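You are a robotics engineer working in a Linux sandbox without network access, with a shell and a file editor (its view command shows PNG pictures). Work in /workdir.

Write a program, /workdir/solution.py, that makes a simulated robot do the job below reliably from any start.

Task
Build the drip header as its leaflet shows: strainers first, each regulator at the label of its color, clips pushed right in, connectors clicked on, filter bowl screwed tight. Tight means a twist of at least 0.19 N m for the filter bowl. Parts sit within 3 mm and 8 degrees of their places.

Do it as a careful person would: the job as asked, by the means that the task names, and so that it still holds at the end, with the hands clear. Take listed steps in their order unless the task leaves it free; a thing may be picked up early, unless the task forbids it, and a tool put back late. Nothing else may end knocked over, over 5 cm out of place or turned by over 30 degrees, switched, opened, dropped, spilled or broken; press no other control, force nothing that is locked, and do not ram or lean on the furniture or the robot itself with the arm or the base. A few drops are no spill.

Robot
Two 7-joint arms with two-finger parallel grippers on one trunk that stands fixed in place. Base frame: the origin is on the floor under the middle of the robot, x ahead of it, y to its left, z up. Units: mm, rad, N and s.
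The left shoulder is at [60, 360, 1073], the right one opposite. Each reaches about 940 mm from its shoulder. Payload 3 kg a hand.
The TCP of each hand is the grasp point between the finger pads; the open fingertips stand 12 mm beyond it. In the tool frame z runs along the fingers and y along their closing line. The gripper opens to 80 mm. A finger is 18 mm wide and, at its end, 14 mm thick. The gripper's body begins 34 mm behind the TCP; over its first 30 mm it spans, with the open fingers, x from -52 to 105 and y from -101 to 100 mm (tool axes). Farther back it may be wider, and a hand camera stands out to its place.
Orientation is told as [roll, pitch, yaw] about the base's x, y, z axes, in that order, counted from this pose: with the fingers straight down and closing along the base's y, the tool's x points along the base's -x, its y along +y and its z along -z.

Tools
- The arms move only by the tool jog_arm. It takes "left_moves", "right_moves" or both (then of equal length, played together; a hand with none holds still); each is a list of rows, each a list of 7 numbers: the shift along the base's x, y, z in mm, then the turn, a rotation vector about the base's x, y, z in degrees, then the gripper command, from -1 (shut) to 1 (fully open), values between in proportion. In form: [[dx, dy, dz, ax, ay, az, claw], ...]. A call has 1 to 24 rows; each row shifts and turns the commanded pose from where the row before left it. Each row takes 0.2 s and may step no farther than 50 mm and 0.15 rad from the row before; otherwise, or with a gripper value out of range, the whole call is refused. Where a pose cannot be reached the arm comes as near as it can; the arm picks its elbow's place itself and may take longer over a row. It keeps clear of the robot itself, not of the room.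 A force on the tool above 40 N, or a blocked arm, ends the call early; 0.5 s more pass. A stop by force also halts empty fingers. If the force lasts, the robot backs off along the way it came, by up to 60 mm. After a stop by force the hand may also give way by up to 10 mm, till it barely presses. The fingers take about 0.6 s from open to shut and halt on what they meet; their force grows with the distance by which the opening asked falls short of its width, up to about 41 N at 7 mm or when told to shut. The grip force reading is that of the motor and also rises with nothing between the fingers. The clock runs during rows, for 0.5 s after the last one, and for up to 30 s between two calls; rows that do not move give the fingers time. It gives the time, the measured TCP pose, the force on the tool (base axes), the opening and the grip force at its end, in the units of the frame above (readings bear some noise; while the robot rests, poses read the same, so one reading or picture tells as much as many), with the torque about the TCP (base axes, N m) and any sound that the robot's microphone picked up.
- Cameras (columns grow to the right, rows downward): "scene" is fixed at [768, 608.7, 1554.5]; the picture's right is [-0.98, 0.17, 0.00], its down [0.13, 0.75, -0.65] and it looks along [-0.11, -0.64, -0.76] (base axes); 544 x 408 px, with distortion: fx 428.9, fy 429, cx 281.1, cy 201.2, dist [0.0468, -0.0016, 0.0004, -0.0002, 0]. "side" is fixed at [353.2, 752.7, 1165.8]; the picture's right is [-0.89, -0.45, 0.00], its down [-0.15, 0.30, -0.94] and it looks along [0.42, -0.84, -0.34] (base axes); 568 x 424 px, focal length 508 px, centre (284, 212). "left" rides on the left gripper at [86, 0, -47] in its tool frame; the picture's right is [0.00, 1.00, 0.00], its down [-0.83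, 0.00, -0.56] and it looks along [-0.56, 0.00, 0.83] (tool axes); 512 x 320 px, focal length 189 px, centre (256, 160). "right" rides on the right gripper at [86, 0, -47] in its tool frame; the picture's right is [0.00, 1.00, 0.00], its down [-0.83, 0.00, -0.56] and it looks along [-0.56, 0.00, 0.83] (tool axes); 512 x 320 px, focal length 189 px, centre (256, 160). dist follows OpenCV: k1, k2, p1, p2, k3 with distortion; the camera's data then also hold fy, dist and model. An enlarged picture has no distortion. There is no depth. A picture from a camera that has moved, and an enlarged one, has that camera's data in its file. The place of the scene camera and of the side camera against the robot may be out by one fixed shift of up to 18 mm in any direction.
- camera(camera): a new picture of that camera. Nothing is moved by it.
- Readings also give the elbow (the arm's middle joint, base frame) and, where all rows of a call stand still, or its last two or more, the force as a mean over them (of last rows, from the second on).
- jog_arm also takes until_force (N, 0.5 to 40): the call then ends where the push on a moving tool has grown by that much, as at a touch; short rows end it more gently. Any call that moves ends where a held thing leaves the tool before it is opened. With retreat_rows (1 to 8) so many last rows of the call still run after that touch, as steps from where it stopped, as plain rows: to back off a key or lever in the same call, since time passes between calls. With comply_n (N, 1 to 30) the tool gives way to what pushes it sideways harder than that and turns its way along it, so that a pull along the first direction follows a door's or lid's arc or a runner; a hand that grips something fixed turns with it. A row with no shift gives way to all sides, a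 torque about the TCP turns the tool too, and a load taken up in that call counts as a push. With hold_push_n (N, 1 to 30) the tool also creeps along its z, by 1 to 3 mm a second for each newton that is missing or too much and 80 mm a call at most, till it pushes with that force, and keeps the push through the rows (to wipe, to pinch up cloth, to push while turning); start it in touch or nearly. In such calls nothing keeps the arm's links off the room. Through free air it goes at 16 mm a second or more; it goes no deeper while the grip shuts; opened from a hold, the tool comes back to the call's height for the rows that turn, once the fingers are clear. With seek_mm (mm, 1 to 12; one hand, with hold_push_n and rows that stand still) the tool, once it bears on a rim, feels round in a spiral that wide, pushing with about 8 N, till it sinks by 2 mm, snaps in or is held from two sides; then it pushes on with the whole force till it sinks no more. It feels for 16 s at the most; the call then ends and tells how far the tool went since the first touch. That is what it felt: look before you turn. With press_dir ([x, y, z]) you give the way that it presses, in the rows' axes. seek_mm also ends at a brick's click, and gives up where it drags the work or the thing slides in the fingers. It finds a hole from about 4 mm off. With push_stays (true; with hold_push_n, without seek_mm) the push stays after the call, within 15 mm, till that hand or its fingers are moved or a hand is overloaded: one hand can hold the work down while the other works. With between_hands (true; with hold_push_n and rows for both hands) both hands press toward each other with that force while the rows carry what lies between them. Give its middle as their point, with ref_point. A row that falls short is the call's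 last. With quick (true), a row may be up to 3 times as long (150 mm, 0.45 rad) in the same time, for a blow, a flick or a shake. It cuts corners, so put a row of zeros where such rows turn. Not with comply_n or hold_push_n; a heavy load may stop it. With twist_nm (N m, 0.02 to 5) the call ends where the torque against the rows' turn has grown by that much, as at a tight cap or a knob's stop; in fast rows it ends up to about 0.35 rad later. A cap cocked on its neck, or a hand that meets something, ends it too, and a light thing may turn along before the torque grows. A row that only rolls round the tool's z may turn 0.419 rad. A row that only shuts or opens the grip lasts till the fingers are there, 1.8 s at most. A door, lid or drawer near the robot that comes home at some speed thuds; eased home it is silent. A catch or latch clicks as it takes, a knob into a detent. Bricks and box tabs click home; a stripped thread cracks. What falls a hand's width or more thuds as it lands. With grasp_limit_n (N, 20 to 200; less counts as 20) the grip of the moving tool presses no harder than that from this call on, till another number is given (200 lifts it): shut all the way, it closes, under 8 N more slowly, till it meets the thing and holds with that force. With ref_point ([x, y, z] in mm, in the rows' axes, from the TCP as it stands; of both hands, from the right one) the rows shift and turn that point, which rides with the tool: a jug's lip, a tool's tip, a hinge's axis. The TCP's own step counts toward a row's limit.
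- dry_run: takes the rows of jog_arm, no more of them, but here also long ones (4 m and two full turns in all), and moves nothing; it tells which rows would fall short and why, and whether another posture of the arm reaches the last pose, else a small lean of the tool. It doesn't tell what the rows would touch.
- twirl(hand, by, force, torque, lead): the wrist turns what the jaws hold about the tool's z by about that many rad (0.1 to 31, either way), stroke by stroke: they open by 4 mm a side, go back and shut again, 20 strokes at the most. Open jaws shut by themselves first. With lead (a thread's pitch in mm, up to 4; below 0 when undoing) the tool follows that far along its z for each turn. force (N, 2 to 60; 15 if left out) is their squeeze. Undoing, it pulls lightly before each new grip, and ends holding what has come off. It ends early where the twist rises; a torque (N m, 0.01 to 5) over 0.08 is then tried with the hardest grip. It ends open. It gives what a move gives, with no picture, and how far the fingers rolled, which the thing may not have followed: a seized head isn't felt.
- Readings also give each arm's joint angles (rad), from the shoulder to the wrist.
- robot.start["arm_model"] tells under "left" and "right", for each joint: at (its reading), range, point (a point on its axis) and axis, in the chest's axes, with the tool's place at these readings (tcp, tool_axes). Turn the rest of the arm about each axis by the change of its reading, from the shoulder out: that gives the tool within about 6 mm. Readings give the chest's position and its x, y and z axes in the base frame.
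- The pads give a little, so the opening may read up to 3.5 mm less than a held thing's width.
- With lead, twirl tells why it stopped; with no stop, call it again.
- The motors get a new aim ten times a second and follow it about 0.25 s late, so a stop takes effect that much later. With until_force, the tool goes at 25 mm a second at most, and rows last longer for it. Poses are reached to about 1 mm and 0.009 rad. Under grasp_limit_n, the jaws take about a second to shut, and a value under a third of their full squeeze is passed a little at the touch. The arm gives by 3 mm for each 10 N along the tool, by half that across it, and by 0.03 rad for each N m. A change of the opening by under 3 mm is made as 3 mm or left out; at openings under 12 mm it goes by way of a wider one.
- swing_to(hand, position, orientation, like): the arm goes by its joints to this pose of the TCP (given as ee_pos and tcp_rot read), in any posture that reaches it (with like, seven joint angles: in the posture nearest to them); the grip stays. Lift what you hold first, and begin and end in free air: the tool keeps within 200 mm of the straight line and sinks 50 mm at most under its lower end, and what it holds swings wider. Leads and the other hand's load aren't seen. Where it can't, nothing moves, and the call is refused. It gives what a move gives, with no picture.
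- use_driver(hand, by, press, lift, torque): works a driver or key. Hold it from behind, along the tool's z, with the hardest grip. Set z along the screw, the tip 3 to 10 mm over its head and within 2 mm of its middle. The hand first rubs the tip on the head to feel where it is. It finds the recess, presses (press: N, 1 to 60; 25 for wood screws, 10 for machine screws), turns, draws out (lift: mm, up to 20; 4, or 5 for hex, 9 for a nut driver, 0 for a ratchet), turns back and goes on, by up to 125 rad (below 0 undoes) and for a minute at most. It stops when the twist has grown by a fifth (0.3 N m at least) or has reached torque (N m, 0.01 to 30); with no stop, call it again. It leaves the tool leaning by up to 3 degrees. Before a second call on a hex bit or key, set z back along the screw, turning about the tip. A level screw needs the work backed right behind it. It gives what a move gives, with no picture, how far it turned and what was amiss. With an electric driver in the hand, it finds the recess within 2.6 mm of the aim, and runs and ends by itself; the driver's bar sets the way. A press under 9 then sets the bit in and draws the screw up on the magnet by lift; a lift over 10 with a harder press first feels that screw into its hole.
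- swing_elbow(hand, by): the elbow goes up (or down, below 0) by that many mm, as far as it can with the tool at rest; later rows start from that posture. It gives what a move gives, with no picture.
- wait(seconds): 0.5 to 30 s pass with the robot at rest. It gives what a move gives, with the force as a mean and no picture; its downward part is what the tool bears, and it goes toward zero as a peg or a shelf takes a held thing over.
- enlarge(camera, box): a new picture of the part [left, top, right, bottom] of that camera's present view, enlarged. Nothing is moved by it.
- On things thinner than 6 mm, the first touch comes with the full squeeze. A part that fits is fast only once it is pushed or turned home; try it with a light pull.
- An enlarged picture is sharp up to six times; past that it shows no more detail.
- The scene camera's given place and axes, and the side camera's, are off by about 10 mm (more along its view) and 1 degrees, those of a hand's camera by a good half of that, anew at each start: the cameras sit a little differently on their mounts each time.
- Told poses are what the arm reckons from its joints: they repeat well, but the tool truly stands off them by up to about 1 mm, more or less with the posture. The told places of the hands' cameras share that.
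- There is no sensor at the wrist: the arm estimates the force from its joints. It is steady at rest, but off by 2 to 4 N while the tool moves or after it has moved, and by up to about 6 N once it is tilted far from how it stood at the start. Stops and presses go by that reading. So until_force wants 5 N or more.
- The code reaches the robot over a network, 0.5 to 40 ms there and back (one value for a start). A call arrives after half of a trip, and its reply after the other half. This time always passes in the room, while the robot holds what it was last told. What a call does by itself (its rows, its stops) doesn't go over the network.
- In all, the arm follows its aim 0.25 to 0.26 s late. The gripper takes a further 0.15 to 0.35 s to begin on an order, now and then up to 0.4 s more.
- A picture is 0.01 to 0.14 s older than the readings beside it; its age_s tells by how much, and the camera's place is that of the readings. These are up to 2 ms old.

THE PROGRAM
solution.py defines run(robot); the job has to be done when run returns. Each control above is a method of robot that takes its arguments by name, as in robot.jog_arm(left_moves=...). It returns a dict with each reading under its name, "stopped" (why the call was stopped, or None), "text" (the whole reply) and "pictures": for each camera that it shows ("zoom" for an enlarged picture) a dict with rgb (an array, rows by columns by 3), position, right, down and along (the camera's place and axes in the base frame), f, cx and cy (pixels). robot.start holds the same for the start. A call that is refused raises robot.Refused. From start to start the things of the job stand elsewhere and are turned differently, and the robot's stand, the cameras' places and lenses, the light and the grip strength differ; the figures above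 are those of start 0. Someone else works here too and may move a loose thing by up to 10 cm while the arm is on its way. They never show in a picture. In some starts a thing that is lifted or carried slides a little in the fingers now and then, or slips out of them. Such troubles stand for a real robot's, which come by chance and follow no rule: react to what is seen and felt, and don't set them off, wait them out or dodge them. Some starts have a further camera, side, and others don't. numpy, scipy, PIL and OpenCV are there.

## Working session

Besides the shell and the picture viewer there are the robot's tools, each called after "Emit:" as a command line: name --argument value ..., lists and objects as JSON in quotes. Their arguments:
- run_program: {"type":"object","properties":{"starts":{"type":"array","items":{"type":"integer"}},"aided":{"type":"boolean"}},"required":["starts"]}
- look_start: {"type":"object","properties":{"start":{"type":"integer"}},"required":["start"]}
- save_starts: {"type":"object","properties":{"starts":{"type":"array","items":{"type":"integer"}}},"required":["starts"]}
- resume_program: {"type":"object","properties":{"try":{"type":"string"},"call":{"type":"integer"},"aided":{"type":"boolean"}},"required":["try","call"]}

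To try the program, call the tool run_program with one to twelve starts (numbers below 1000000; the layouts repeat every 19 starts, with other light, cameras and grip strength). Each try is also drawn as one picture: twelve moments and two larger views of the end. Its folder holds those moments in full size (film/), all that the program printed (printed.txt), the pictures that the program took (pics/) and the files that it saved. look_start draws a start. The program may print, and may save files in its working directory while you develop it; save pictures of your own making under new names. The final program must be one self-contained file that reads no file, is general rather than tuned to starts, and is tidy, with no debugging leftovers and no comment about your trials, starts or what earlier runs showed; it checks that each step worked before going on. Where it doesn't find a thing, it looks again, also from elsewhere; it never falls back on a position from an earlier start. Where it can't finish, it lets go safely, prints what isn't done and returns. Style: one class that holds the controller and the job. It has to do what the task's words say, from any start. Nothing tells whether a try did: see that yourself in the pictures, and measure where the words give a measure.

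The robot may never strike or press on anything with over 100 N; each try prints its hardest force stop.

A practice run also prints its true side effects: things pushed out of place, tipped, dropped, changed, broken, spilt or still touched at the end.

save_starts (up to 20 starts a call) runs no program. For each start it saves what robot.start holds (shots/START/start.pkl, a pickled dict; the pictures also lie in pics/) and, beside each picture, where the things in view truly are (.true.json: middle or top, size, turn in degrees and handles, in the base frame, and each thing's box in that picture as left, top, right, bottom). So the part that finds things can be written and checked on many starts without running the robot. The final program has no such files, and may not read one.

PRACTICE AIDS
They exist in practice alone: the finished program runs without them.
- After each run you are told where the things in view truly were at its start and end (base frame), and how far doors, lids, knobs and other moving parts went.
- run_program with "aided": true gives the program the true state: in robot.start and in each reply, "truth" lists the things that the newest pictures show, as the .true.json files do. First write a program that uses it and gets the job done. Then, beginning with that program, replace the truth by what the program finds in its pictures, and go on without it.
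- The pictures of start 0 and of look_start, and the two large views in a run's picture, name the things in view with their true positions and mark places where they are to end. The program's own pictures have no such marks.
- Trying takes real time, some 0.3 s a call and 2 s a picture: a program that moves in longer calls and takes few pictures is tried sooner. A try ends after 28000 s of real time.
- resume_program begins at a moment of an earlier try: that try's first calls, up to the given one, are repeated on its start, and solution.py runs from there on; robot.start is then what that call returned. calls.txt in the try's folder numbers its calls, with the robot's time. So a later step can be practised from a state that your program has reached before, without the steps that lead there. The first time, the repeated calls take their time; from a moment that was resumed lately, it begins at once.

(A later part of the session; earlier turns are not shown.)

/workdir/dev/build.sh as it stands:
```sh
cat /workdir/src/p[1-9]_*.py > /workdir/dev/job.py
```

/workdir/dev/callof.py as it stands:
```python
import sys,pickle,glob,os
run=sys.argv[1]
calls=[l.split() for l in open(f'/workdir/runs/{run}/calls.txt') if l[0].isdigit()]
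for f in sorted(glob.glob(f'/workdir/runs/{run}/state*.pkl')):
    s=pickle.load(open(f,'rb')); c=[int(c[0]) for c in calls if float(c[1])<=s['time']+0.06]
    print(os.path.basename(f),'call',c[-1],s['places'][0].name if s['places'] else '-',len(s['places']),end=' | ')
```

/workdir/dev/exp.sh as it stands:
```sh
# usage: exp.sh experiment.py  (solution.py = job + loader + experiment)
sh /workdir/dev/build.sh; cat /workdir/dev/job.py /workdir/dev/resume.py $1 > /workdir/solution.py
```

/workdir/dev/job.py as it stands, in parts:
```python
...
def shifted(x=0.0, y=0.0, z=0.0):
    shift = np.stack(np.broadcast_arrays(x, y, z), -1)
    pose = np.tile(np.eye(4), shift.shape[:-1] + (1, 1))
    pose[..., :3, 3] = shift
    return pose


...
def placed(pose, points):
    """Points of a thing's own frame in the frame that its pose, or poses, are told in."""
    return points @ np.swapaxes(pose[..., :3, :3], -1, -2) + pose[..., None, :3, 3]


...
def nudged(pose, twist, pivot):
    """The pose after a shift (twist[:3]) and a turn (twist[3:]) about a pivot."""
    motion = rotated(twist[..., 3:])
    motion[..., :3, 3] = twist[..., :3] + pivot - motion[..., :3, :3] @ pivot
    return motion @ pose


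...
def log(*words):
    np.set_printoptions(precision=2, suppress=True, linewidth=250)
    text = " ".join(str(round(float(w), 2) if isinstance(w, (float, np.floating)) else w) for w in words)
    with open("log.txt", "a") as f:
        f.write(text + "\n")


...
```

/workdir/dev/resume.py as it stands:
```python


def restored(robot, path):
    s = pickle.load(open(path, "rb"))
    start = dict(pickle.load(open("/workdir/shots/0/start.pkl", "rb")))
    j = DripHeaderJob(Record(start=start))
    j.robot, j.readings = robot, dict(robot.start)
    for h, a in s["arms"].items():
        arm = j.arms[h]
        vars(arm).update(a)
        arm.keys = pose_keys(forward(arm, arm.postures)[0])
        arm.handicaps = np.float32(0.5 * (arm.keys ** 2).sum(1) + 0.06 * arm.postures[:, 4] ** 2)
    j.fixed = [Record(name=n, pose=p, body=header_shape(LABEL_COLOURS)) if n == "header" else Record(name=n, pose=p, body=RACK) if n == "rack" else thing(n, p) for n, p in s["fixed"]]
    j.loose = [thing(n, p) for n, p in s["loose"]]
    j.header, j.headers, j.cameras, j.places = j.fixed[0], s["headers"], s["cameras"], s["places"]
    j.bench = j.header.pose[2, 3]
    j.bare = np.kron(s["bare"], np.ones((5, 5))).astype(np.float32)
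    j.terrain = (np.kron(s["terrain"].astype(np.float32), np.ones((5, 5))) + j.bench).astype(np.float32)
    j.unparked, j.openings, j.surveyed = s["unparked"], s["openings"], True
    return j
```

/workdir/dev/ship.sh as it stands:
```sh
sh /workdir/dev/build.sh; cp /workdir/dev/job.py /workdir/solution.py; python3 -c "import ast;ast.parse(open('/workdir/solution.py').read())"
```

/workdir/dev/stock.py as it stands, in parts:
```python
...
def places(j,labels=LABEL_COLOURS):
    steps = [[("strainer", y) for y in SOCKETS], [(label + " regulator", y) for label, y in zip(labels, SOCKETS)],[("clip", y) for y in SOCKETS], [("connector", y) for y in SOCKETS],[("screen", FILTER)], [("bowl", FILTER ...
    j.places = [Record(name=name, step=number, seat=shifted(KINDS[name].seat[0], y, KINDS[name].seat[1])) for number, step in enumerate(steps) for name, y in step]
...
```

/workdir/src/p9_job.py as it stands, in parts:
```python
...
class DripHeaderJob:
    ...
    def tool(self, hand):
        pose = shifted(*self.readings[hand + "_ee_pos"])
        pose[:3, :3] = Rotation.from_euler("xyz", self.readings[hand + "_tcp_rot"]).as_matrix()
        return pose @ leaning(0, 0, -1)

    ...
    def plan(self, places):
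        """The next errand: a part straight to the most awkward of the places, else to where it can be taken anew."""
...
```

```bash
cd /workdir && dev/py dev/stock.py | cut -c1-220; grep -v "^ base\|^ seated\|^ eased\|^ pushed\|^connector\|^screen\|^bowl\|^ turn" runs/029_start23/log.txt | sed -n '/ERRAND 541/,+30p' | cut -c1-200; python3 dev/callof.py 029_start23 | tr '|' '\n' | grep -A1 0541;  awk '$2>540 && $2<570' runs/029_start23/calls.txt
```

```text
0 2 18 [0, 0, 1, 0, 1, 'conn', 1, 1, 'bowl', 0, 1, 0, 1, 0, 1, 1, 0, 1] rack [ 756. -348.] conne[ 720. -541.  753.] 0.00 0.73/0.59 conne[ 706. -256.  753.] 0.00 0.67/0.58 conne[ 633. -339.  753.] 0.00 0.71/0.56 strai[607
1 2 18 [0, 0, 0, 1, 0, 1, 1, 'conn', 'bowl', 0, 0, 1, 1, 0, 1, 1, 0, 0] rack [ 804. -299.] red r[ 773. -268.  781.] 1.00 0.65/0.61 conne[ 648. -239.  754.] 0.00 0.64/0.57 conne[ 647. -170.  754.] 0.00 0.62/0.56 conne[ 70
2 2 18 [1, 0, 1, 0, 1, 'conn', 1, 1, 'bowl', 1, 1, 0, 0, 1, 1, 1, 1, 0] rack [ 755. -200.] conne[646. -92. 753.] 0.00 0.65/0.60 conne[ 605. -353.  753.] 0.00 0.65/0.59 conne[ 603. -170.  753.] 0.00 0.62/0.60 conne[ 660. 
3 2 18 [1, 1, 1, 1, 'conn', 1, 2, 1, 'bowl', 1, 1, 1, 1, 1, 1, 0, 1, 1] rack [ 754. -399.] conne[ 680. -251.  753.] 0.00 0.68/0.60 conne[ 581. -369.  753.] 0.00 0.59/0.58
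4 2 18 [0, 0, 0, 0, 1, 1, 0, 'conn', 'bowl', 0, 0, 1, 0, 0, 1, 0, 1, 1] rack [ 755. -400.] conne[ 602. -436.  752.] 0.00 0.65/0.58 conne[ 588. -216.  753.] 0.00 0.67/0.53 conne[ 625. -291.  753.] 0.00 0.62/0.54 conne[ 64
5 2 18 [1, 0, 0, 0, 1, 'conn', 1, 1, 'bowl', 2, 0, 1, 1, 1, 2, 1, 1, 1] rack [ 755. -298.] strai[618. 148. 770.] 1.00 0.62/0.59 strai[630. 189. 770.] 1.00 0.63/0.55
6 2 18 [1, 1, 0, 1, 1, 'conn', 1, 1, 'bowl', 1, 1, 1, 1, 1, 1, 1, 0, 0] rack [ 755. -350.] red r[ 735. -262.  767.] 0.38 0.80/0.62 conne[ 584. -248.  753.] 0.00 0.69/0.57 conne[ 668. -527.  754.] 0.04 0.52/0.61 conne[ 64
7 2 18 [1, 0, 2, 2, 1, 1, 'conn', 1, 'bowl', 1, 0, 1, 0, 1, 1, 1, 1, 1] rack [ 756. -349.] yello[ 865. -250.  754.] 0.00 0.71/0.62 conne[ 640. -290.  753.] 0.00 0.58/0.60 conne[ 651. -362.  753.] 0.00 0.55/0.59 conne[ 67
8 2 18 [1, 1, 1, 1, 1, 'conn', 1, 1, 'bowl', 0, 1, 1, 1, 0, 1, 0, 1, 0] rack [ 804. -251.] conne[ 725. -321.  753.] 0.00 0.74/0.62
9 2 18 [1, 2, 1, 2, 'conn', 1, 1, 1, 'bowl', 3, 2, 2, 2, 2, 2, 2, 2, 2] rack [ 755. -301.] conne[ 657. -353.  752.] 0.00 0.65/0.63 conne[ 631. -245.  751.] 0.00 0.62/0.62 conne[681. -98. 751.] 0.00 0.51/0.56 clip[663.  7
10 2 18 [1, 2, 1, 1, 'conn', 1, 1, 1, 'bowl', 1, 1, 1, 1, 1, 1, 0, 1, 0] rack [ 754. -300.] conne[ 619. -169.  753.] 0.00 0.62/0.61 strai[621. 182. 769.] 1.00 0.62/0.61 strai[671.  54. 769.] 1.00 0.54/0.60
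11 2 18 [1, 1, 1, 1, 0, 1, 0, 'conn', 'bowl', 0, 1, 1, 1, 1, 1, 1, 1, 0] rack [ 804. -299.] strai[640.   7. 769.] 1.00 0.56/0.62
12 2 18 [1, 1, 2, 1, 0, 'conn', 1, 0, 'bowl', 1, 1, 1, 1, 1, 1, 0, 1, 1] rack [ 804. -149.] green[ 872. -180.  777.] 1.00 0.64/0.62 yello[772. -71. 754.] 0.00 0.84/0.62 conne[722. -55. 752.] 0.00 0.68/0.60 conne[ 659. -2
13 2 18 [2, 2, 2, 2, 1, 1, 1, 'conn', 'bowl', 1, 1, 1, 1, 1, 1, 1, 0, 1] rack [ 754. -351.] strai[632. 155. 769.] 1.00 0.61/0.59 strai[579. 133. 769.] 1.00 0.59/0.59
14 2 18 [2, 2, 2, 1, 1, 1, 0, 'conn', 'bowl', 0, 1, 1, 1, 1, 1, 1, 1, 1] rack [ 854. -299.] conne[ 715. -325.  753.] 0.00 0.72/0.62 conne[ 706. -223.  753.] 0.00 0.71/0.60 conne[ 779. -190.  753.] 0.00 0.63/0.62 conne[ 7
15 2 18 [2, 1, 2, 1, 1, 1, 0, 'conn', 'bowl', 1, 2, 1, 1, 2, 1, 1, 1, 1] rack [ 805. -199.] conne[734. -43. 752.] 0.00 0.76/0.62 conne[ 755. -335.  752.] 0.00 0.66/0.58
16 2 18 [1, 2, 0, 1, 1, 'conn', 2, 1, 'bowl', 1, 1, 0, 1, 1, 1, 1, 1, 1] rack [ 755. -299.] bowl[846. 273. 768.] 0.00 0.40/0.50 strai[641. 160. 769.] 1.00 0.64/0.63
17 2 18 [1, 1, 1, 1, 'conn', 0, 0, 1, 'bowl', 0, 1, 1, 1, 1, 1, 0, 1, 1] rack [ 755. -200.] strai[670. 186. 769.] 1.00 0.62/0.60 strai[675. 425. 768.] 1.00 0.54/0.63
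18 2 18 [3, 2, 2, 2, 2, 2, 'conn', 1, 'bowl', 1, 1, 0, 1, 2, 1, 1, 1, 0] rack [ 754. -398.] conne[ 665. -304.  754.] 0.00 0.51/0.62 strai[644. 286. 768.] 1.00 0.50/0.60 strai[684. 172. 769.] 1.00 0.50/0.51 strai[618. 127
ERRAND 541.6 insert clip right 1.68 0.0 11.6 [ 655.22 -132.38  756.5 ] [ 0.1   0.33 -0.94] [ 0.34 -0.   -0.94]
 hover [ 0.63 -0.13  0.05] [0.01 0.01 0.  ] 0.81 0.97
 hover [ 0.7  -0.09 -0.07] [0.01 0.01 0.  ] 0.89 0.98
 grip 11.3 45.1
  stop 566.3 stopped in row 5 (right hand): the held thing left the tool; the commanded pose is now the measured one
SETBACK 566.3 the right arm was stopped: stopped in row 5 (right hand): the held thing left the tool; the commanded pose is now the measured one
clip 3 [659.  39. 749.] 1.00 0.81/0.73 [ 670. -199.  749.] 1.00 0.74/0.66 [ 884. -258.  752.] -0.12 0.45/0.47
ERRAND 640.0 insert clip right 2.84 0.0 11.6 [674.53  54.21 756.5 ] [ 0.  0. -1.] [ 0.  0. -1.]
 hover [ 1.51  0.49 -0.06] [-0.   -0.01 -0.  ] 0.78 0.99
 hover [ 1.39  0.66 -0.06] [ 0.01 -0.    0.  ] 0.84 1.0
 grip 11.3 45.6
 grip 10.9 44.7
 held [1.91 0.49 2.71] [ 0.09  3.98 -0.34] 0.81
ERRAND 689.8 set_down clip right 8.39 [630.   109.85 739.7 ] 23 [ 668.51 -215.62  758.7 ] [ 0.  0. -1.] [ 0.  0. -1.]
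 hover [-0.18 -0.19 -0.31] [ 0.   -0.01  0.  ] 0.79 1.0
 hover [-0.33 -0.26  0.09] [ 0.   -0.01  0.  ] 0.84 1.0
 grip 22.2 45.0
 grip 22.2 44.9
 held [ 0.76  0.24 -0.34] [0.05 0.68 0.31] 0.87
ERRAND 717.5 insert clip left 0.39 -65.0 11.6 [630.56  88.43 756.91] [-0.    0.71 -0.71] [ 0.71 -0.   -0.71]
 hover [ 0.04 -0.36  0.07] [0.01 0.01 0.  ] 0.79 0.92
 hover [-0.01 -0.47  0.12] [ 0.01  0.02 -0.  ] 0.88 0.96
 grip 11.3 45.0
 grip 11.3 44.6
 held [ 0.15  0.59 -0.17] [ 0.06  0.73 -0.24] 0.9
SETBACK 760.7 no clip was found that can be taken to its place
clip 1 [ 883. -258.  755.] -0.01 0.40/0.41
ERRAND 820.6 drag clip right 70.22 [ 874.11 -282.12  753.8 ] 80 [ 885.47 -286.11  788.49] [ 0.56  0.1  -0.82] [ 0.56  0.1  -0.82]
 hover [0.72 0.13 0.72] [-0.01  0.09  0.03] 0.23 0.57
SETBACK 833.8 the clip is not where it was
clip 1 [ 885. -255.  747.] 0.21 0.49/0.35
 state0541.pkl call 264 clip 9 
 state0640.pkl call 311 clip 9 
262 540.1 s jog_arm
263 541.6 s jog_arm
264 541.6 s enlarge
265 544.2 s jog_arm
266 549.5 s jog_arm
267 552.8 s jog_arm
268 553.8 s jog_arm
269 553.8 s enlarge
270 555.1 s jog_arm
271 555.1 s enlarge
272 556.4 s jog_arm
273 561.6 s jog_arm
274 563.3 s jog_arm
275 564.8 s jog_arm
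276 566.3 s jog_arm
277 567.6 s jog_arm
278 569.5 s jog_arm
```

```bash
cd /workdir && cat > /tmp/e.py <<'EOF'


def run(robot):
    j = restored(robot, "/workdir/runs/029_start23/state0541.pkl")
    orig = j.jog
    def jog(hand, rows, **o):
        r = orig(hand, rows, **o)
        print(j.readings["time"], len(rows), j.readings[hand + "_ee_pos"], j.readings[hand + "_opening"], [l for l in j.readings["text"].split("\n") if "heard" in l])
        return r
    j.jog = jog
    e = j.plan([p for p in j.places if p.step == j.places[0].step])
    try:
        e.deed(e)
    except RuntimeError as t:
        print("trouble", t)
    print([l for l in robot.wait(seconds=2)["text"].split("\n") if "heard" in l])
    print([(t["name"], t["centre"]) for t in robot.camera(camera="scene")["truth"] if "clip" in t["name"]])
EOF
sh dev/exp.sh /tmp/e.py
```

```text
(no output)
```

Emit:
resume_program --try "029_start23" --call 264 --aided true

```text
start 23: the program ran to its end; ended at 570 s after 15 calls; force stops 0; side effects: none; picture: runs/031_start23/film.png
truly, at the start (base frame, mm): mesh strainer middle [692.0, 186.0, 769.0], turned -60.0 degrees; green flow regulator middle [802.0, -534.0, 777.0], turned -48.0 degrees; locking clip middle [659.0, 39.0, 749.0], turned 134.0 degrees; mesh strainer middle [659.0, 105.0, 769.0], turned 164.0 degrees; red flow regulator middle [705.0, -322.0, 777.0], turned 153.0 degrees; locking clip middle [592.0, -51.0, 749.0], turned 169.0 degrees; mesh strainer middle [574.0, 115.0, 769.0], turned -70.0 degrees; yellow flow regulator middle [763.0, -326.0, 777.0], turned 111.0 degrees; locking clip middle [662.0, -112.0, 749.0], turned -16.0 degrees; mesh strainer middle [650.0, 268.0, 769.0], turned -118.0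 degrees; blue flow regulator middle [601.0, -526.0, 777.0], turned 104.0 degrees; locking clip middle [669.0, -199.0, 749.0], turned -6.0 degrees; filter screen middle [804.0, 308.0, 770.0], turned 122.0 degrees; hose connector middle [589.0, -217.0, 753.0], turned 96.0 degrees; hose connector middle [625.0, -291.0, 753.0], turned -21.0 degrees; hose connector middle [603.0, -435.0, 753.0], turned -178.0 degrees
truly, at the end (base frame, mm): mesh strainer middle [775.0, -120.0, 813.0], turned -75.0 degrees; green flow regulator middle [775.0, -55.0, 840.0], turned -15.0 degrees; locking clip middle [659.0, 39.0, 749.0], turned 134.0 degrees; mesh strainer middle [775.0, -250.0, 813.0], turned 138.0 degrees; red flow regulator middle [776.0, -120.0, 840.0], turned 35.0 degrees; locking clip middle [763.0, -250.0, 825.0], turned -90.0 degrees; mesh strainer middle [775.0, -54.0, 813.0], turned 109.0 degrees; yellow flow regulator middle [775.0, -185.0, 840.0], turned 8.0 degrees; locking clip middle [693.0, -9.0, 749.0], turned -17.0 degrees; mesh strainer middle [775.0, -185.0, 813.0], turned -156.0 degrees; blue flow regulator middle [776.0, -250.0, 840.0], turned -44.0 degrees; locking clip middle [669.0, -199.0, 749.0], turned -6.0 degrees; filter screen middle [804.0, 308.0, 770.0], turned 122.0 degrees; hose connector middle [589.0, -217.0, 753.0], turned 96.0 degrees; hose connector middle [625.0, -291.0, 753.0], turned -21.0 degrees; hose connector middle [603.0, -435.0, 753.0], turned -178.0 degrees
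543.8 2 [741.9, -249.9, 905.7] 25.0 []
552.5 38 [655.9, -132.7, 906.6] 25.0 []
553.6 3 [654.3, -132.0, 866.2] 25.0 []
555.0 3 [656.8, -132.5, 801.6] 25.0 []
556.3 2 [655.7, -133.1, 786.2] 25.0 []
557.2 2 [656.4, -132.4, 786.2] 25.0 []
562.2 22 [656.4, -132.1, 756.3] 25.0 []
563.9 4 [656.4, -132.1, 756.2] 11.3 []
565.4 5 [656.4, -131.9, 781.3] 11.3 []
567.1 8 [656.4, -132.4, 896.1] 0.0 []
trouble the right arm was stopped: stopped in row 7 (right hand): the held thing left the tool; the commanded pose is now the measured one
[]
[('locking clip', [659.0, 39.0, 749.0]), ('locking clip', [763.0, -250.0, 825.0]), ('locking clip', [693.0, -9.0, 749.0]), ('locking clip', [669.0, -199.0, 749.0])]
```

```bash
cd /workdir && cat > /tmp/e.py <<'EOF'


def run(robot):
    j = restored(robot, "/workdir/runs/029_start37/state1226.pkl")
    j.run()
EOF
sh dev/exp.sh /tmp/e.py
```

```text
(no output)
```

Emit:
resume_program --try "029_start37" --call 622

```text
start 37: the program ran to its end; ended at 1494 s after 114 calls; force stops 0; side effects: none; picture: runs/032_start37/film.png
truly, at the start (base frame, mm): mesh strainer middle [618.0, 127.0, 769.0], turned 78.0 degrees; green flow regulator middle [899.0, -380.0, 777.0], turned -123.0 degrees; locking clip middle [631.0, 58.0, 749.0], turned 71.0 degrees; mesh strainer middle [667.0, 114.0, 769.0], turned 20.0 degrees; red flow regulator middle [723.0, -368.0, 781.0], turned -90.0 degrees; locking clip middle [661.0, -39.0, 749.0], turned -68.0 degrees; mesh strainer middle [684.0, 171.0, 769.0], turned 158.0 degrees; yellow flow regulator middle [802.0, -315.0, 777.0], turned -167.0 degrees; locking clip middle [623.0, -122.0, 749.0], turned -135.0 degrees; mesh strainer middle [644.0, 285.0, 769.0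], turned -133.0 degrees; blue flow regulator middle [723.0, -432.0, 781.0], turned -90.0 degrees; locking clip middle [637.0, -196.0, 749.0], turned 81.0 degrees; filter screen middle [633.0, 197.0, 770.0], turned -44.0 degrees; hose connector middle [666.0, -305.0, 753.0], turned -140.0 degrees; hose connector middle [593.0, -366.0, 753.0], turned -30.0 degrees; hose connector middle [662.0, -472.0, 753.0], turned 95.0 degrees
truly, at the end (base frame, mm): green flow regulator middle [775.0, -55.0, 840.0], turned -97.0 degrees; locking clip middle [762.0, -120.0, 825.0], turned -89.0 degrees; red flow regulator middle [776.0, -120.0, 840.0], turned 56.0 degrees; locking clip middle [763.0, -55.0, 825.0], turned -89.0 degrees; yellow flow regulator middle [775.0, -185.0, 840.0], turned 116.0 degrees; locking clip middle [763.0, -249.0, 825.0], turned -90.0 degrees; blue flow regulator middle [775.0, -250.0, 840.0], turned 144.0 degrees; locking clip middle [763.0, -185.0, 825.0], turned -90.0 degrees; filter screen middle [775.0, 34.0, 838.0], turned 137.0 degrees; hose connector middle [775.0, -250.0, 881.0], turned -160.0 degrees; hose connector middle [776.0, -120.0, 881.0], turned -159.0 degrees; hose connector middle [775.0, -55.0, 881.0], turned 80.0 degrees; hose connector middle [775.0, -185.0, 881.0], turned -159.0 degrees; filter bowl middle [775.0, 35.0, 837.0], turned 155.0 degrees
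The drip header is built.
```

```bash
cd /workdir && grep -v "^ turn" runs/032*/log.txt | cut -c1-200; tail -3 runs/032*/log.txt | cut -c1-200; cat runs/032*/printed.txt; cat > /tmp/e.py <<'EOF'


def run(robot):
    global fit_held
    j = restored(robot, "/workdir/runs/029_start37/state0616.pkl")
    plain = fit_held
    errors = [4, -4, 6]
    def wrong(body, pose, view, others):
        p, e = plain(body, pose, view, others)
        return nudged(p, np.r_[0, 0, 0, view.tool[:3, 1] * np.radians(errors[0])], placed(p, np.array([[-5., 0, 3]]))[0]) @ shifted(z=-errors[0] / 5), e
    fit_held = wrong
    while errors:
        e = j.plan([p for p in j.places if p.step == j.places[0].step])
        log("ERRAND", e.deed.__name__, errors[0])
        try:
            e.deed(e)
        except RuntimeError as t:
            log("trouble", t)
            break
        errors.pop(0)
EOF
sh dev/exp.sh /tmp/e.py
```

```text
ERRAND 1226.6 set_down bowl left 7.61 [648.62 132.98 765.35] 51.5 [884.5  179.73 765.35] [ 0.4  -0.58 -0.71] [ 0.35  0.61 -0.71]
 hover [-0.15  0.1  -0.05] [0.01 0.01 0.01] 0.53 0.91
 hover [-0.31  0.26  0.57] [0.02 0.01 0.01] 0.57 0.94
 grip 51.4 37.5
 grip 51.4 37.9
 held [ 0.91 -0.12 -0.56] [-0.19 -1.42  0.19] 0.98
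ERRAND 1270.9 insert bowl left 0.67 90.0 48 [683.79 191.55 767.28] [-0.41 -0.71 -0.57] [ 0.54 -0.19 -0.82]
 hover [-2.34  2.08  0.57] [-0.03  0.02 -0.01] 0.52 0.86
 hover [-2.39  3.16 -0.62] [ 0.01 -0.01 -0.01] 0.56 0.93
 grip 48.0 37.8
 grip 48.0 37.6
 held [ 0.37 -0.24 -1.07] [ 0.56 -0.53 -0.39] 0.91
 base [-0. -0.  0.] 0.0
 eased 2.59 [ 2.  -1.7  5.3]
 seated 0.9:0.52/0.97 5.4:0.52/0.94 10.4:0.51/0.84 13.8:0.54/0.76 [-0.17  0.13  0.87] [-0.  0.  0.]
stroke 5.03 left 17 [ 0.34 -0.03 -0.94] [ 0.03 -0.34 -0.94] -0.34
 seated -0.8:0.59/0.96 3.9:0.50/0.83 8.6:0.48/0.70 15.7:0.49/0.79 [ 0.86  0.34 -0.85] [-0.01 -0.01 -0.01]
 turn 11.61 1076.01 True [ 0.37  0.28 -0.07] []
 turn 2.77 1078.78 True [ 0.24  0.13 -0.15] []
 seated -0.8:0.59/0.96 3.9:0.50/0.83 8.6:0.48/0.70 15.7:0.49/0.79 [ 0.86  0.34 -0.85] [-0.01 -0.01 -0.01]
The drip header is built.
```

Emit:
resume_program --try "029_start37" --call 296

```text
start 37: the program ran to its end; ended at 802 s after 99 calls; force stops 0; side effects: none; picture: runs/033_start37/film.png
truly, at the start (base frame, mm): mesh strainer middle [618.0, 127.0, 769.0], turned 78.0 degrees; green flow regulator middle [899.0, -380.0, 777.0], turned -123.0 degrees; locking clip middle [631.0, 58.0, 749.0], turned 71.0 degrees; mesh strainer middle [667.0, 114.0, 769.0], turned 20.0 degrees; red flow regulator middle [723.0, -368.0, 781.0], turned -90.0 degrees; locking clip middle [661.0, -39.0, 749.0], turned -68.0 degrees; mesh strainer middle [684.0, 171.0, 769.0], turned 158.0 degrees; yellow flow regulator middle [802.0, -315.0, 777.0], turned -167.0 degrees; locking clip middle [623.0, -122.0, 749.0], turned -135.0 degrees; mesh strainer middle [644.0, 285.0, 769.0], turned -133.0 degrees; blue flow regulator middle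 [723.0, -432.0, 781.0], turned -90.0 degrees; locking clip middle [637.0, -196.0, 749.0], turned 81.0 degrees; filter screen middle [633.0, 197.0, 770.0], turned -44.0 degrees; hose connector middle [666.0, -305.0, 753.0], turned -140.0 degrees; hose connector middle [593.0, -366.0, 753.0], turned -30.0 degrees; hose connector middle [662.0, -472.0, 753.0], turned 95.0 degrees
truly, at the end (base frame, mm): mesh strainer middle [774.0, -55.0, 813.0], turned -107.0 degrees; green flow regulator middle [775.0, -55.0, 840.0], turned -102.0 degrees; locking clip middle [763.0, -120.0, 825.0], turned -90.0 degrees; mesh strainer middle [776.0, -120.0, 813.0], turned 6.0 degrees; red flow regulator middle [776.0, -120.0, 840.0], turned 56.0 degrees; locking clip middle [763.0, -55.0, 825.0], turned -90.0 degrees; mesh strainer middle [775.0, -184.0, 813.0], turned 131.0 degrees; yellow flow regulator middle [776.0, -185.0, 840.0], turned 116.0 degrees; locking clip middle [763.0, -249.0, 825.0], turned -90.0 degrees; mesh strainer middle [775.0, -250.0, 813.0], turned -171.0 degrees; blue flow regulator middle [775.0, -249.0, 840.0], turned 143.0 degrees; locking clip middle [763.0, -184.0, 825.0], turned -90.0 degrees; filter screen middle [633.0, 197.0, 770.0], turned -44.0 degrees; hose connector middle [666.0, -305.0, 753.0], turned -140.0 degrees; hose connector middle [593.0, -366.0, 753.0], turned -30.0 degrees; hose connector middle [662.0, -472.0, 753.0], turned 95.0 degrees
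```

```bash
cd /workdir && cat runs/033*/log.txt | cut -c1-200
```

```text
ERRAND insert 4
 hover [-0.3  -0.83 -0.66] [ 0. -0. -0.] 0.82 0.95
 hover [-0.28 -0.72 -1.49] [ 0. -0. -0.] 0.89 0.95
 grip 11.2 38.4
 grip 11.2 37.9
 held [-0.53 -0.37  0.1 ] [-0.11  4.3  -0.12] 0.91
 base [-0.05  0.34  0.72] 0.86
 eased 8.97 [ 0.1 -1.7  0.4]
 pushed 8.07 [-1.7 -1.2  0.7] []
 pushed 7.33 [-2.5 -1.4  0.8] []
 seated -0.5:0.50/0.78 6.4:0.70/0.95 7.9:0.61/0.83 15.7:0.34/0.56 [ 0.47 -0.31  0.18] [-0.02  0.03  0.01]
 grip 11.2 37.5
 eased 0.06 [-1.2 -0.7  2. ]
 pushed -0.49 [-2.1  0.2  2. ] []
 seated -0.4:0.60/0.96 5.5:0.27/0.70 11.5:0.16/0.56 15.3:-0.04/0.35 [0.35 0.3  0.01] [ 0.   -0.04 -0.01]
ERRAND insert -4
 hover [-0.36 -0.7   0.35] [0.01 0.02 0.  ] 0.82 1.0
 hover [-0.32 -0.47  0.61] [0.02 0.02 0.01] 0.89 1.0
 grip 11.2 38.0
 grip 11.2 38.3
 held [ 0.81 -0.07 -0.1 ] [-0.07 -5.82 -0.04] 0.9
 base [-0.15  0.63  0.43] 1.0
 eased 18.41 [-0.9 -0.3 -3. ]
 pushed -0.9 [-2.3 -1.7  0.7] []
 seated -0.7:0.61/1.00 4.5:0.32/0.66 9.1:0.17/0.53 16.2:-0.02/0.41 [ 0.73  0.09 -0.05] [0.01 0.   0.  ]
ERRAND insert 6
 hover [0.59 0.38 0.29] [ 0.    0.01 -0.  ] 0.8 0.97
 hover [0.62 0.89 0.42] [0.03 0.01 0.01] 0.85 0.97
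 grip 11.2 38.5
 grip 11.2 38.2
 held [-0.33  0.4   0.64] [ 0.34  5.42 -0.19] 0.88
 base [-0.44 -0.12  0.86] 1.0
 eased 14.25 [-0.3  1.8  3.3]
 pushed 13.52 [-2.6  1.9  4.7] []
 pushed 13.12 [-4.6  0.8  4.4] []
 grip 11.2 38.1
 held [ 0.6   0.21 -0.44] [-0.08  0.34  0.14] 0.94
 base [-0.16 -0.4   0.67] 0.98
 eased 12.42 [-0.7  0.7 -0.7]
 pushed 11.96 [-1.5  0.7  0.2] []
 pushed 11.62 [-1.4  1.2 -0.6] []
 seated 1.4:0.55/0.78 3.7:0.56/0.75 11.0:0.70/0.97 13.2:0.59/0.85 [-1.35  0.    0.18] [-0.    0.01 -0.01]
 grip 11.0 38.0
 eased 8.63 [-0.3  1.2 -0.2]
 pushed 2.18 [-0.2  2.4  3.3] []
 pushed -1.42 [-2.2  2.1  3.7] []
 seated -0.5:0.56/1.00 5.1:0.34/0.71 10.9:0.05/0.66 13.1:-0.05/0.60 [ 0.47 -0.15  0.17] [-0.03 -0.01  0.01]
```

```bash
cd /workdir && sh dev/ship.sh
```

```text
(no output)
```

Emit:
run_program --starts '[56,42,44,69,71,38,40,41]'

```text
start 56: the program ran to its end; ended at 1181 s after 563 calls; force stops 0; side effects: none; picture: runs/034_start56/film.png
truly, at the start (base frame, mm): mesh strainer middle [618.0, 127.0, 769.0], turned 78.0 degrees; green flow regulator middle [899.0, -380.0, 777.0], turned -123.0 degrees; locking clip middle [631.0, 58.0, 749.0], turned 71.0 degrees; mesh strainer middle [667.0, 114.0, 769.0], turned 20.0 degrees; red flow regulator middle [723.0, -368.0, 781.0], turned -90.0 degrees; locking clip middle [661.0, -39.0, 749.0], turned -68.0 degrees; mesh strainer middle [684.0, 171.0, 769.0], turned 158.0 degrees; yellow flow regulator middle [802.0, -315.0, 777.0], turned -167.0 degrees; locking clip middle [623.0, -122.0, 749.0], turned -135.0 degrees; mesh strainer middle [644.0, 285.0, 769.0], turned -133.0 degrees; blue flow regulator middle [723.0, -432.0, 781.0], turned -90.0 degrees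; locking clip middle [637.0, -196.0, 749.0], turned 81.0 degrees; filter screen middle [633.0, 197.0, 770.0], turned -44.0 degrees; hose connector middle [666.0, -305.0, 753.0], turned -140.0 degrees; hose connector middle [593.0, -366.0, 753.0], turned -30.0 degrees; hose connector middle [662.0, -472.0, 753.0], turned 95.0 degrees
truly, at the end (base frame, mm): mesh strainer middle [775.0, -55.0, 813.0], turned -109.0 degrees; green flow regulator middle [775.0, -55.0, 840.0], turned -102.0 degrees; locking clip middle [763.0, -120.0, 825.0], turned -90.0 degrees; mesh strainer middle [775.0, -184.0, 813.0], turned -4.0 degrees; red flow regulator middle [775.0, -120.0, 840.0], turned 57.0 degrees; locking clip middle [763.0, -55.0, 825.0], turned -90.0 degrees; mesh strainer middle [775.0, -249.0, 813.0], turned 137.0 degrees; yellow flow regulator middle [776.0, -185.0, 840.0], turned 120.0 degrees; locking clip middle [763.0, -250.0, 825.0], turned -90.0 degrees; mesh strainer middle [775.0, -120.0, 813.0], turned 27.0 degrees; blue flow regulator middle [776.0, -250.0, 840.0], turned 142.0 degrees; locking clip middle [762.0, -185.0, 825.0], turned -89.0 degrees; filter screen middle [775.0, 34.0, 838.0], turned 132.0 degrees; hose connector middle [775.0, -250.0, 881.0], turned -158.0 degrees; hose connector middle [775.0, -120.0, 881.0], turned -160.0 degrees; hose connector middle [775.0, -55.0, 881.0], turned 79.0 degrees
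The drip header is built.

start 42: the program ran to its end; ended at 1164 s after 567 calls; force stops 0; side effects: none; picture: runs/034_start42/film.png
truly, at the start (base frame, mm): mesh strainer middle [692.0, 186.0, 769.0], turned -60.0 degrees; green flow regulator middle [802.0, -534.0, 777.0], turned -48.0 degrees; locking clip middle [659.0, 39.0, 749.0], turned 134.0 degrees; mesh strainer middle [659.0, 105.0, 769.0], turned 164.0 degrees; red flow regulator middle [705.0, -322.0, 777.0], turned 153.0 degrees; locking clip middle [592.0, -51.0, 749.0], turned 169.0 degrees; mesh strainer middle [574.0, 115.0, 769.0], turned -70.0 degrees; yellow flow regulator middle [763.0, -326.0, 777.0], turned 111.0 degrees; locking clip middle [662.0, -112.0, 749.0], turned -16.0 degrees; mesh strainer middle [650.0, 268.0, 769.0], turned -118.0 degrees; blue flow regulator middle [601.0, -526.0, 777.0], turned 104.0 degrees; locking clip middle [669.0, -199.0, 749.0], turned -6.0 degrees; filter screen middle [804.0, 308.0, 770.0], turned 122.0 degrees; hose connector middle [589.0, -217.0, 753.0], turned 96.0 degrees; hose connector middle [625.0, -291.0, 753.0], turned -21.0 degrees; hose connector middle [603.0, -435.0, 753.0], turned -178.0 degrees
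truly, at the end (base frame, mm): mesh strainer middle [775.0, -185.0, 813.0], turned -90.0 degrees; green flow regulator middle [775.0, -55.0, 840.0], turned -11.0 degrees; locking clip middle [763.0, -119.0, 825.0], turned -90.0 degrees; mesh strainer middle [775.0, -120.0, 813.0], turned 140.0 degrees; red flow regulator middle [774.0, -120.0, 840.0], turned 37.0 degrees; locking clip middle [763.0, -250.0, 825.0], turned -89.0 degrees; mesh strainer middle [775.0, -55.0, 813.0], turned 106.0 degrees; yellow flow regulator middle [776.0, -185.0, 840.0], turned 3.0 degrees; locking clip middle [763.0, -55.0, 825.0], turned -88.0 degrees; mesh strainer middle [775.0, -250.0, 813.0], turned -153.0 degrees; blue flow regulator middle [775.0, -250.0, 840.0], turned -45.0 degrees; locking clip middle [763.0, -184.0, 825.0], turned -90.0 degrees; filter screen middle [775.0, 35.0, 838.0], turned 107.0 degrees; hose connector middle [775.0, -55.0, 881.0], turned 79.0 degrees; hose connector middle [775.0, -250.0, 881.0], turned -158.0 degrees; hose connector middle [774.0, -120.0, 881.0], turned -162.0 degrees
The drip header is built.

start 44: the program ran to its end; ended at 1474 s after 707 calls; force stops 0; side effects: none; picture: runs/034_start44/film.png
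truly, at the start (base frame, mm): mesh strainer middle [608.0, 152.0, 769.0], turned -108.0 degrees; green flow regulator middle [871.0, -425.0, 777.0], turned -10.0 degrees; locking clip middle [659.0, 80.0, 749.0], turned -110.0 degrees; mesh strainer middle [675.0, 201.0, 769.0], turned -93.0 degrees; red flow regulator middle [735.0, -263.0, 767.0], turned 144.0 degrees; locking clip middle [645.0, 12.0, 749.0], turned -149.0 degrees; mesh strainer middle [751.0, 182.0, 769.0], turned 159.0 degrees; yellow flow regulator middle [825.0, -340.0, 777.0], turned -47.0 degrees; locking clip middle [682.0, -77.0, 749.0], turned 170.0 degrees; mesh strainer middle [613.0, 246.0, 769.0], turned 148.0 degrees; blue flow regulator middle [769.0, -483.0, 754.0], turned -176.0 degrees; locking clip middle [617.0, -147.0, 749.0], turned -93.0 degrees; filter screen middle [930.0, 279.0, 770.0], turned -176.0 degrees; hose connector middle [585.0, -248.0, 753.0], turned 63.0 degrees; hose connector middle [681.0, -286.0, 753.0], turned 22.0 degrees; hose connector middle [640.0, -383.0, 753.0], turned -82.0 degrees
truly, at the end (base frame, mm): mesh strainer middle [774.0, -5.0, 813.0], turned -131.0 degrees; green flow regulator middle [775.0, -5.0, 840.0], turned -40.0 degrees; locking clip middle [762.0, -6.0, 825.0], turned -90.0 degrees; mesh strainer middle [776.0, -70.0, 813.0], turned 73.0 degrees; red flow regulator middle [775.0, -70.0, 840.0], turned 76.0 degrees; locking clip middle [763.0, -200.0, 825.0], turned -90.0 degrees; mesh strainer middle [775.0, -135.0, 813.0], turned 133.0 degrees; yellow flow regulator middle [775.0, -135.0, 840.0], turned -27.0 degrees; locking clip middle [763.0, -135.0, 825.0], turned -90.0 degrees; mesh strainer middle [775.0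, -200.0, 813.0], turned 109.0 degrees; blue flow regulator middle [775.0, -200.0, 840.0], turned -47.0 degrees; locking clip middle [763.0, -70.0, 825.0], turned -90.0 degrees; filter screen middle [775.0, 85.0, 838.0], turned 170.0 degrees; hose connector middle [775.0, -5.0, 881.0], turned 91.0 degrees; hose connector middle [775.0, -70.0, 881.0], turned 65.0 degrees; hose connector middle [775.0, -200.0, 881.0], turned -171.0 degrees
Setback: the strainer is not at its place
Setback: the left arm fell short
Setback: the left arm fell short
Setback: the connector is not where it was
The drip header is built.

start 69: the program ran to its end; ended at 1408 s after 680 calls; force stops 0; side effects: none; picture: runs/034_start69/film.png
truly, at the start (base frame, mm): mesh strainer middle [630.0, 278.0, 769.0], turned -111.0 degrees; green flow regulator middle [872.0, -181.0, 777.0], turned -103.0 degrees; locking clip middle [673.0, 250.0, 749.0], turned 175.0 degrees; mesh strainer middle [735.0, 280.0, 769.0], turned -89.0 degrees; red flow regulator middle [773.0, -118.0, 781.0], turned -90.0 degrees; locking clip middle [700.0, 167.0, 749.0], turned -99.0 degrees; mesh strainer middle [827.0, 470.0, 769.0], turned -77.0 degrees; yellow flow regulator middle [773.0, -72.0, 754.0], turned -108.0 degrees; locking clip middle [706.0, 115.0, 749.0], turned 89.0 degrees; mesh strainer middle [634.0, 411.0, 769.0], turned 50.0 degrees; blue flow regulator middle [799.0, -322.0, 777.0], turned 150.0 degrees; locking clip middle [719.0, 43.0, 749.0], turned 6.0 degrees; filter screen middle [716.0, 345.0, 770.0], turned -178.0 degrees; hose connector middle [647.0, 66.0, 753.0], turned -78.0 degrees; hose connector middle [722.0, -55.0, 753.0], turned 173.0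 degrees; hose connector middle [673.0, -134.0, 753.0], turned 90.0 degrees
truly, at the end (base frame, mm): mesh strainer middle [825.0, 0.0, 813.0], turned 56.0 degrees; green flow regulator middle [824.0, 195.0, 840.0], turned -56.0 degrees; locking clip middle [812.0, -1.0, 825.0], turned -90.0 degrees; mesh strainer middle [826.0, 195.0, 813.0], turned 168.0 degrees; red flow regulator middle [825.0, 130.0, 840.0], turned -68.0 degrees; locking clip middle [812.0, 195.0, 825.0], turned -89.0 degrees; mesh strainer middle [826.0, 65.0, 813.0], turned -22.0 degrees; yellow flow regulator middle [824.0, 65.0, 840.0], turned 23.0 degrees; locking clip middle [813.0, 65.0, 825.0], turned -90.0 degrees; mesh strainer middle [825.0, 130.0, 813.0], turned -146.0 degrees; blue flow regulator middle [825.0, 0.0, 840.0], turned 171.0 degrees; locking clip middle [813.0, 130.0, 825.0], turned -90.0 degrees; filter screen middle [824.0, 285.0, 838.0], turned -32.0 degrees; hose connector middle [825.0, 65.0, 881.0], turned 110.0 degrees; hose connector middle [825.0, 195.0, 881.0], turned 55.0 degrees; hose connector middle [825.0, 130.0, 881.0], turned 131.0 degrees
Setback: the connector is not where it was
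The drip header is built.

start 71: the program ran to its end; ended at 1978 s after 967 calls; force stops 0; side effects: none; picture: runs/034_start71/film.png
truly, at the start (base frame, mm): mesh strainer middle [748.0, 128.0, 769.0], turned -1.0 degrees; green flow regulator middle [887.0, -332.0, 781.0], turned -90.0 degrees; locking clip middle [757.0, 194.0, 749.0], turned -11.0 degrees; mesh strainer middle [712.0, 249.0, 769.0], turned 168.0 degrees; red flow regulator middle [823.0, -268.0, 781.0], turned -90.0 degrees; locking clip middle [706.0, 26.0, 749.0], turned 74.0 degrees; mesh strainer middle [766.0, 314.0, 769.0], turned -111.0 degrees; yellow flow regulator middle [935.0, -230.0, 754.0], turned 180.0 degrees; locking clip middle [756.0, -33.0, 749.0], turned -84.0 degrees; mesh strainer middle [689.0, 403.0, 769.0], turned -69.0 degrees; blue flow regulator middle [839.0, -423.0, 777.0], turned 179.0 degrees; locking clip middle [682.0, -149.0, 749.0], turned -158.0 degrees; filter screen middle [677.0, 126.0, 770.0], turned -84.0 degrees; hose connector middle [779.0, -190.0, 753.0], turned -176.0 degrees; hose connector middle [705.0, -223.0, 753.0], turned -81.0 degrees; hose connector middle [716.0, -325.0, 753.0], turned 160.0 degrees
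truly, at the end (base frame, mm): mesh strainer middle [875.0, -20.0, 813.0], turned -13.0 degrees; green flow regulator middle [875.0, 45.0, 840.0], turned -97.0 degrees; locking clip middle [863.0, 44.0, 825.0], turned -89.0 degrees; mesh strainer middle [875.0, -85.0, 813.0], turned 147.0 degrees; red flow regulator middle [875.0, -20.0, 840.0], turned -74.0 degrees; locking clip middle [863.0, -85.0, 825.0], turned -90.0 degrees; mesh strainer middle [875.0, -150.0, 813.0], turned -30.0 degrees; yellow flow regulator middle [875.0, -85.0, 840.0], turned 77.0 degrees; locking clip middle [863.0, -150.0, 825.0], turned -90.0 degrees; mesh strainer middle [875.0, 45.0, 813.0], turned 90.0 degrees; blue flow regulator middle [875.0, -150.0, 840.0], turned -167.0 degrees; locking clip middle [862.0, -20.0, 825.0], turned -90.0 degrees; filter screen middle [875.0, 135.0, 838.0], turned 80.0 degrees; hose connector middle [875.0, -85.0, 881.0], turned 147.0 degrees; hose connector middle [875.0, 45.0, 881.0], turned 92.0 degrees; hose connector middle [875.0, -20.0, 881.0], turned 111.0 degrees
Setback: the right arm was stopped: stopped in row 10 (right hand): the held thing left the tool; the commanded pose is now the measured one
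Setback: the right arm was stopped: stopped in row 4 (right hand): the held thing left the tool; the commanded pose is now the measured one
Setback: the right arm was stopped: stopped in row 5 (right hand): the held thing left the tool; the commanded pose is now the measured one
Setback: the right arm was stopped: stopped in row 8 (right hand): the held thing left the tool; the commanded pose is now the measured one
Setback: the left arm was stopped: stopped in row 5 (left hand): the held thing left the tool; the commanded pose is now the measured one
The drip header is built.

start 38: the program ran to its end; ended at 1593 s after 745 calls; force stops 0; side effects: none; picture: runs/034_start38/film.png
truly, at the start (base frame, mm): mesh strainer middle [715.0, 183.0, 769.0], turned -63.0 degrees; green flow regulator middle [877.0, -457.0, 777.0], turned -88.0 degrees; locking clip middle [592.0, 121.0, 749.0], turned -57.0 degrees; mesh strainer middle [607.0, 186.0, 769.0], turned 81.0 degrees; red flow regulator middle [723.0, -318.0, 781.0], turned -90.0 degrees; locking clip middle [599.0, 5.0, 749.0], turned -123.0 degrees; mesh strainer middle [653.0, 240.0, 769.0], turned 64.0 degrees; yellow flow regulator middle [787.0, -318.0, 781.0], turned -90.0 degrees; locking clip middle [618.0, -90.0, 749.0], turned 16.0 degrees; mesh strainer middle [621.0, 308.0, 769.0], turned -49.0 degrees; blue flow regulator middle [723.0, -382.0, 781.0], turned -90.0 degrees; locking clip middle [615.0, -186.0, 749.0], turned 68.0 degrees; filter screen middle [725.0, 282.0, 770.0], turned -137.0 degrees; hose connector middle [707.0, -256.0, 753.0], turned 77.0 degrees; hose connector middle [634.0, -339.0, 753.0], turned 130.0 degrees; hose connector middle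 [613.0, -266.0, 753.0], turned 15.0 degrees
truly, at the end (base frame, mm): mesh strainer middle [776.0, -135.0, 813.0], turned -67.0 degrees; green flow regulator middle [775.0, -5.0, 840.0], turned -57.0 degrees; locking clip middle [763.0, -199.0, 825.0], turned -90.0 degrees; mesh strainer middle [775.0, -5.0, 813.0], turned 52.0 degrees; red flow regulator middle [775.0, -70.0, 840.0], turned 18.0 degrees; locking clip middle [763.0, -6.0, 825.0], turned -88.0 degrees; mesh strainer middle [775.0, -200.0, 813.0], turned 35.0 degrees; yellow flow regulator middle [775.0, -135.0, 840.0], turned 163.0 degrees; locking clip middle [763.0, -134.0, 825.0], turned -90.0 degrees; mesh strainer middle [775.0, -70.0, 813.0], turned 103.0 degrees; blue flow regulator middle [775.0, -200.0, 840.0], turned 150.0 degrees; locking clip middle [762.0, -70.0, 825.0], turned -91.0 degrees; filter screen middle [775.0, 84.0, 838.0], turned 74.0 degrees; hose connector middle [775.0, -200.0, 881.0], turned 92.0 degrees; hose connector middle [775.0, -5.0, 881.0], turned 88.0 degrees; hose connector middle [775.0, -70.0, 881.0], turned 81.0 degrees
Setback: the strainer is not at its place
Setback: the right arm was stopped: stopped in row 13 (right hand): the held thing left the tool; the commanded pose is now the measured one
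Setback: the right arm was stopped: stopped in row 8 (right hand): the held thing left the tool; the commanded pose is now the measured one
Setback: the right arm was stopped: stopped in row 5 (right hand): the held thing left the tool; the commanded pose is now the measured one
The drip header is built.

start 40: the program ran to its end; ended at 1181 s after 572 calls; force stops 0; side effects: none; picture: runs/034_start40/film.png
truly, at the start (base frame, mm): mesh strainer middle [661.0, 253.0, 769.0], turned 113.0 degrees; green flow regulator middle [881.0, -188.0, 777.0], turned 70.0 degrees; locking clip middle [669.0, 175.0, 749.0], turned -45.0 degrees; mesh strainer middle [573.0, 259.0, 769.0], turned -92.0 degrees; red flow regulator middle [716.0, -111.0, 777.0], turned 164.0 degrees; locking clip middle [571.0, 199.0, 749.0], turned -6.0 degrees; mesh strainer middle [670.0, 430.0, 769.0], turned -8.0 degrees; yellow flow regulator middle [787.0, -168.0, 781.0], turned -90.0 degrees; locking clip middle [648.0, 64.0, 749.0], turned -96.0 degrees; mesh strainer middle [645.0, 552.0, 769.0], turned 107.0 degrees; blue flow regulator middle [833.0, -281.0, 777.0], turned 171.0 degrees; locking clip middle [636.0, -9.0, 749.0], turned 77.0 degrees; filter screen middle [584.0, 371.0, 770.0], turned -116.0 degrees; hose connector middle [645.0, -92.0, 753.0], turned -120.0 degrees; hose connector middle [604.0, -170.0, 753.0], turned 157.0 degrees; hose connector middle [661.0, -238.0, 753.0], turned 16.0 degrees
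truly, at the end (base frame, mm): mesh strainer middle [775.0, 15.0, 813.0], turned 101.0 degrees; green flow regulator middle [775.0, 145.0, 840.0], turned 54.0 degrees; locking clip middle [763.0, -51.0, 825.0], turned -87.0 degrees; mesh strainer middle [774.0, 145.0, 813.0], turned -122.0 degrees; red flow regulator middle [775.0, 80.0, 840.0], turned 168.0 degrees; locking clip middle [762.0, 15.0, 825.0], turned -89.0 degrees; mesh strainer middle [775.0, -51.0, 813.0], turned 137.0 degrees; yellow flow regulator middle [775.0, 15.0, 840.0], turned -139.0 degrees; locking clip middle [763.0, 80.0, 825.0], turned -90.0 degrees; mesh strainer middle [774.0, 80.0, 813.0], turned -104.0 degrees; blue flow regulator middle [775.0, -50.0, 840.0], turned -172.0 degrees; locking clip middle [762.0, 145.0, 825.0], turned -91.0 degrees; filter screen middle [775.0, 235.0, 838.0], turned 48.0 degrees; hose connector middle [775.0, 80.0, 881.0], turned 98.0 degrees; hose connector middle [775.0, -50.0, 881.0], turned 99.0 degrees; hose connector middle [775.0, 145.0, 881.0], turned 99.0 degrees
The drip header is built.

start 41: the program ran to its end; ended at 1154 s after 558 calls; force stops 0; side effects: none; picture: runs/034_start41/film.png
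truly, at the start (base frame, mm): mesh strainer middle [559.0, -2.0, 769.0], turned 85.0 degrees; green flow regulator middle [830.0, -415.0, 777.0], turned 43.0 degrees; locking clip middle [642.0, 52.0, 749.0], turned 106.0 degrees; mesh strainer middle [612.0, 115.0, 769.0], turned -74.0 degrees; red flow regulator middle [723.0, -368.0, 781.0], turned -90.0 degrees; locking clip middle [614.0, -72.0, 749.0], turned 16.0 degrees; mesh strainer middle [661.0, 130.0, 769.0], turned 36.0 degrees; yellow flow regulator middle [786.0, -326.0, 777.0], turned 54.0 degrees; locking clip middle [643.0, -144.0, 749.0], turned -79.0 degrees; mesh strainer middle [689.0, 214.0, 769.0], turned -107.0 degrees; blue flow regulator middle [723.0, -432.0, 781.0], turned -90.0 degrees; locking clip middle [595.0, -198.0, 749.0], turned -104.0 degrees; filter screen middle [679.0, -50.0, 770.0], turned -3.0 degrees; hose connector middle [681.0, -253.0, 753.0], turned 7.0 degrees; hose connector middle [648.0, -343.0, 753.0], turned 107.0 degrees; hose connector middle [581.0, -370.0, 753.0], turned -131.0 degrees
truly, at the end (base frame, mm): mesh strainer middle [775.0, -250.0, 813.0], turned -126.0 degrees; green flow regulator middle [775.0, -55.0, 840.0], turned 84.0 degrees; locking clip middle [763.0, -186.0, 825.0], turned -89.0 degrees; mesh strainer middle [775.0, -120.0, 813.0], turned 98.0 degrees; red flow regulator middle [776.0, -120.0, 840.0], turned 52.0 degrees; locking clip middle [763.0, -250.0, 825.0], turned -90.0 degrees; mesh strainer middle [775.0, -55.0, 813.0], turned -148.0 degrees; yellow flow regulator middle [776.0, -185.0, 840.0], turned -81.0 degrees; locking clip middle [763.0, -55.0, 825.0], turned -89.0 degrees; mesh strainer middle [775.0,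 -185.0, 813.0], turned -137.0 degrees; blue flow regulator middle [775.0, -250.0, 840.0], turned 141.0 degrees; locking clip middle [763.0, -120.0, 825.0], turned -90.0 degrees; filter screen middle [774.0, 35.0, 838.0], turned 5.0 degrees; hose connector middle [775.0, -250.0, 881.0], turned -161.0 degrees; hose connector middle [775.0, -55.0, 881.0], turned 79.0 degrees; hose connector middle [775.0, -185.0, 881.0], turned -162.0 degrees
The drip header is built.
```

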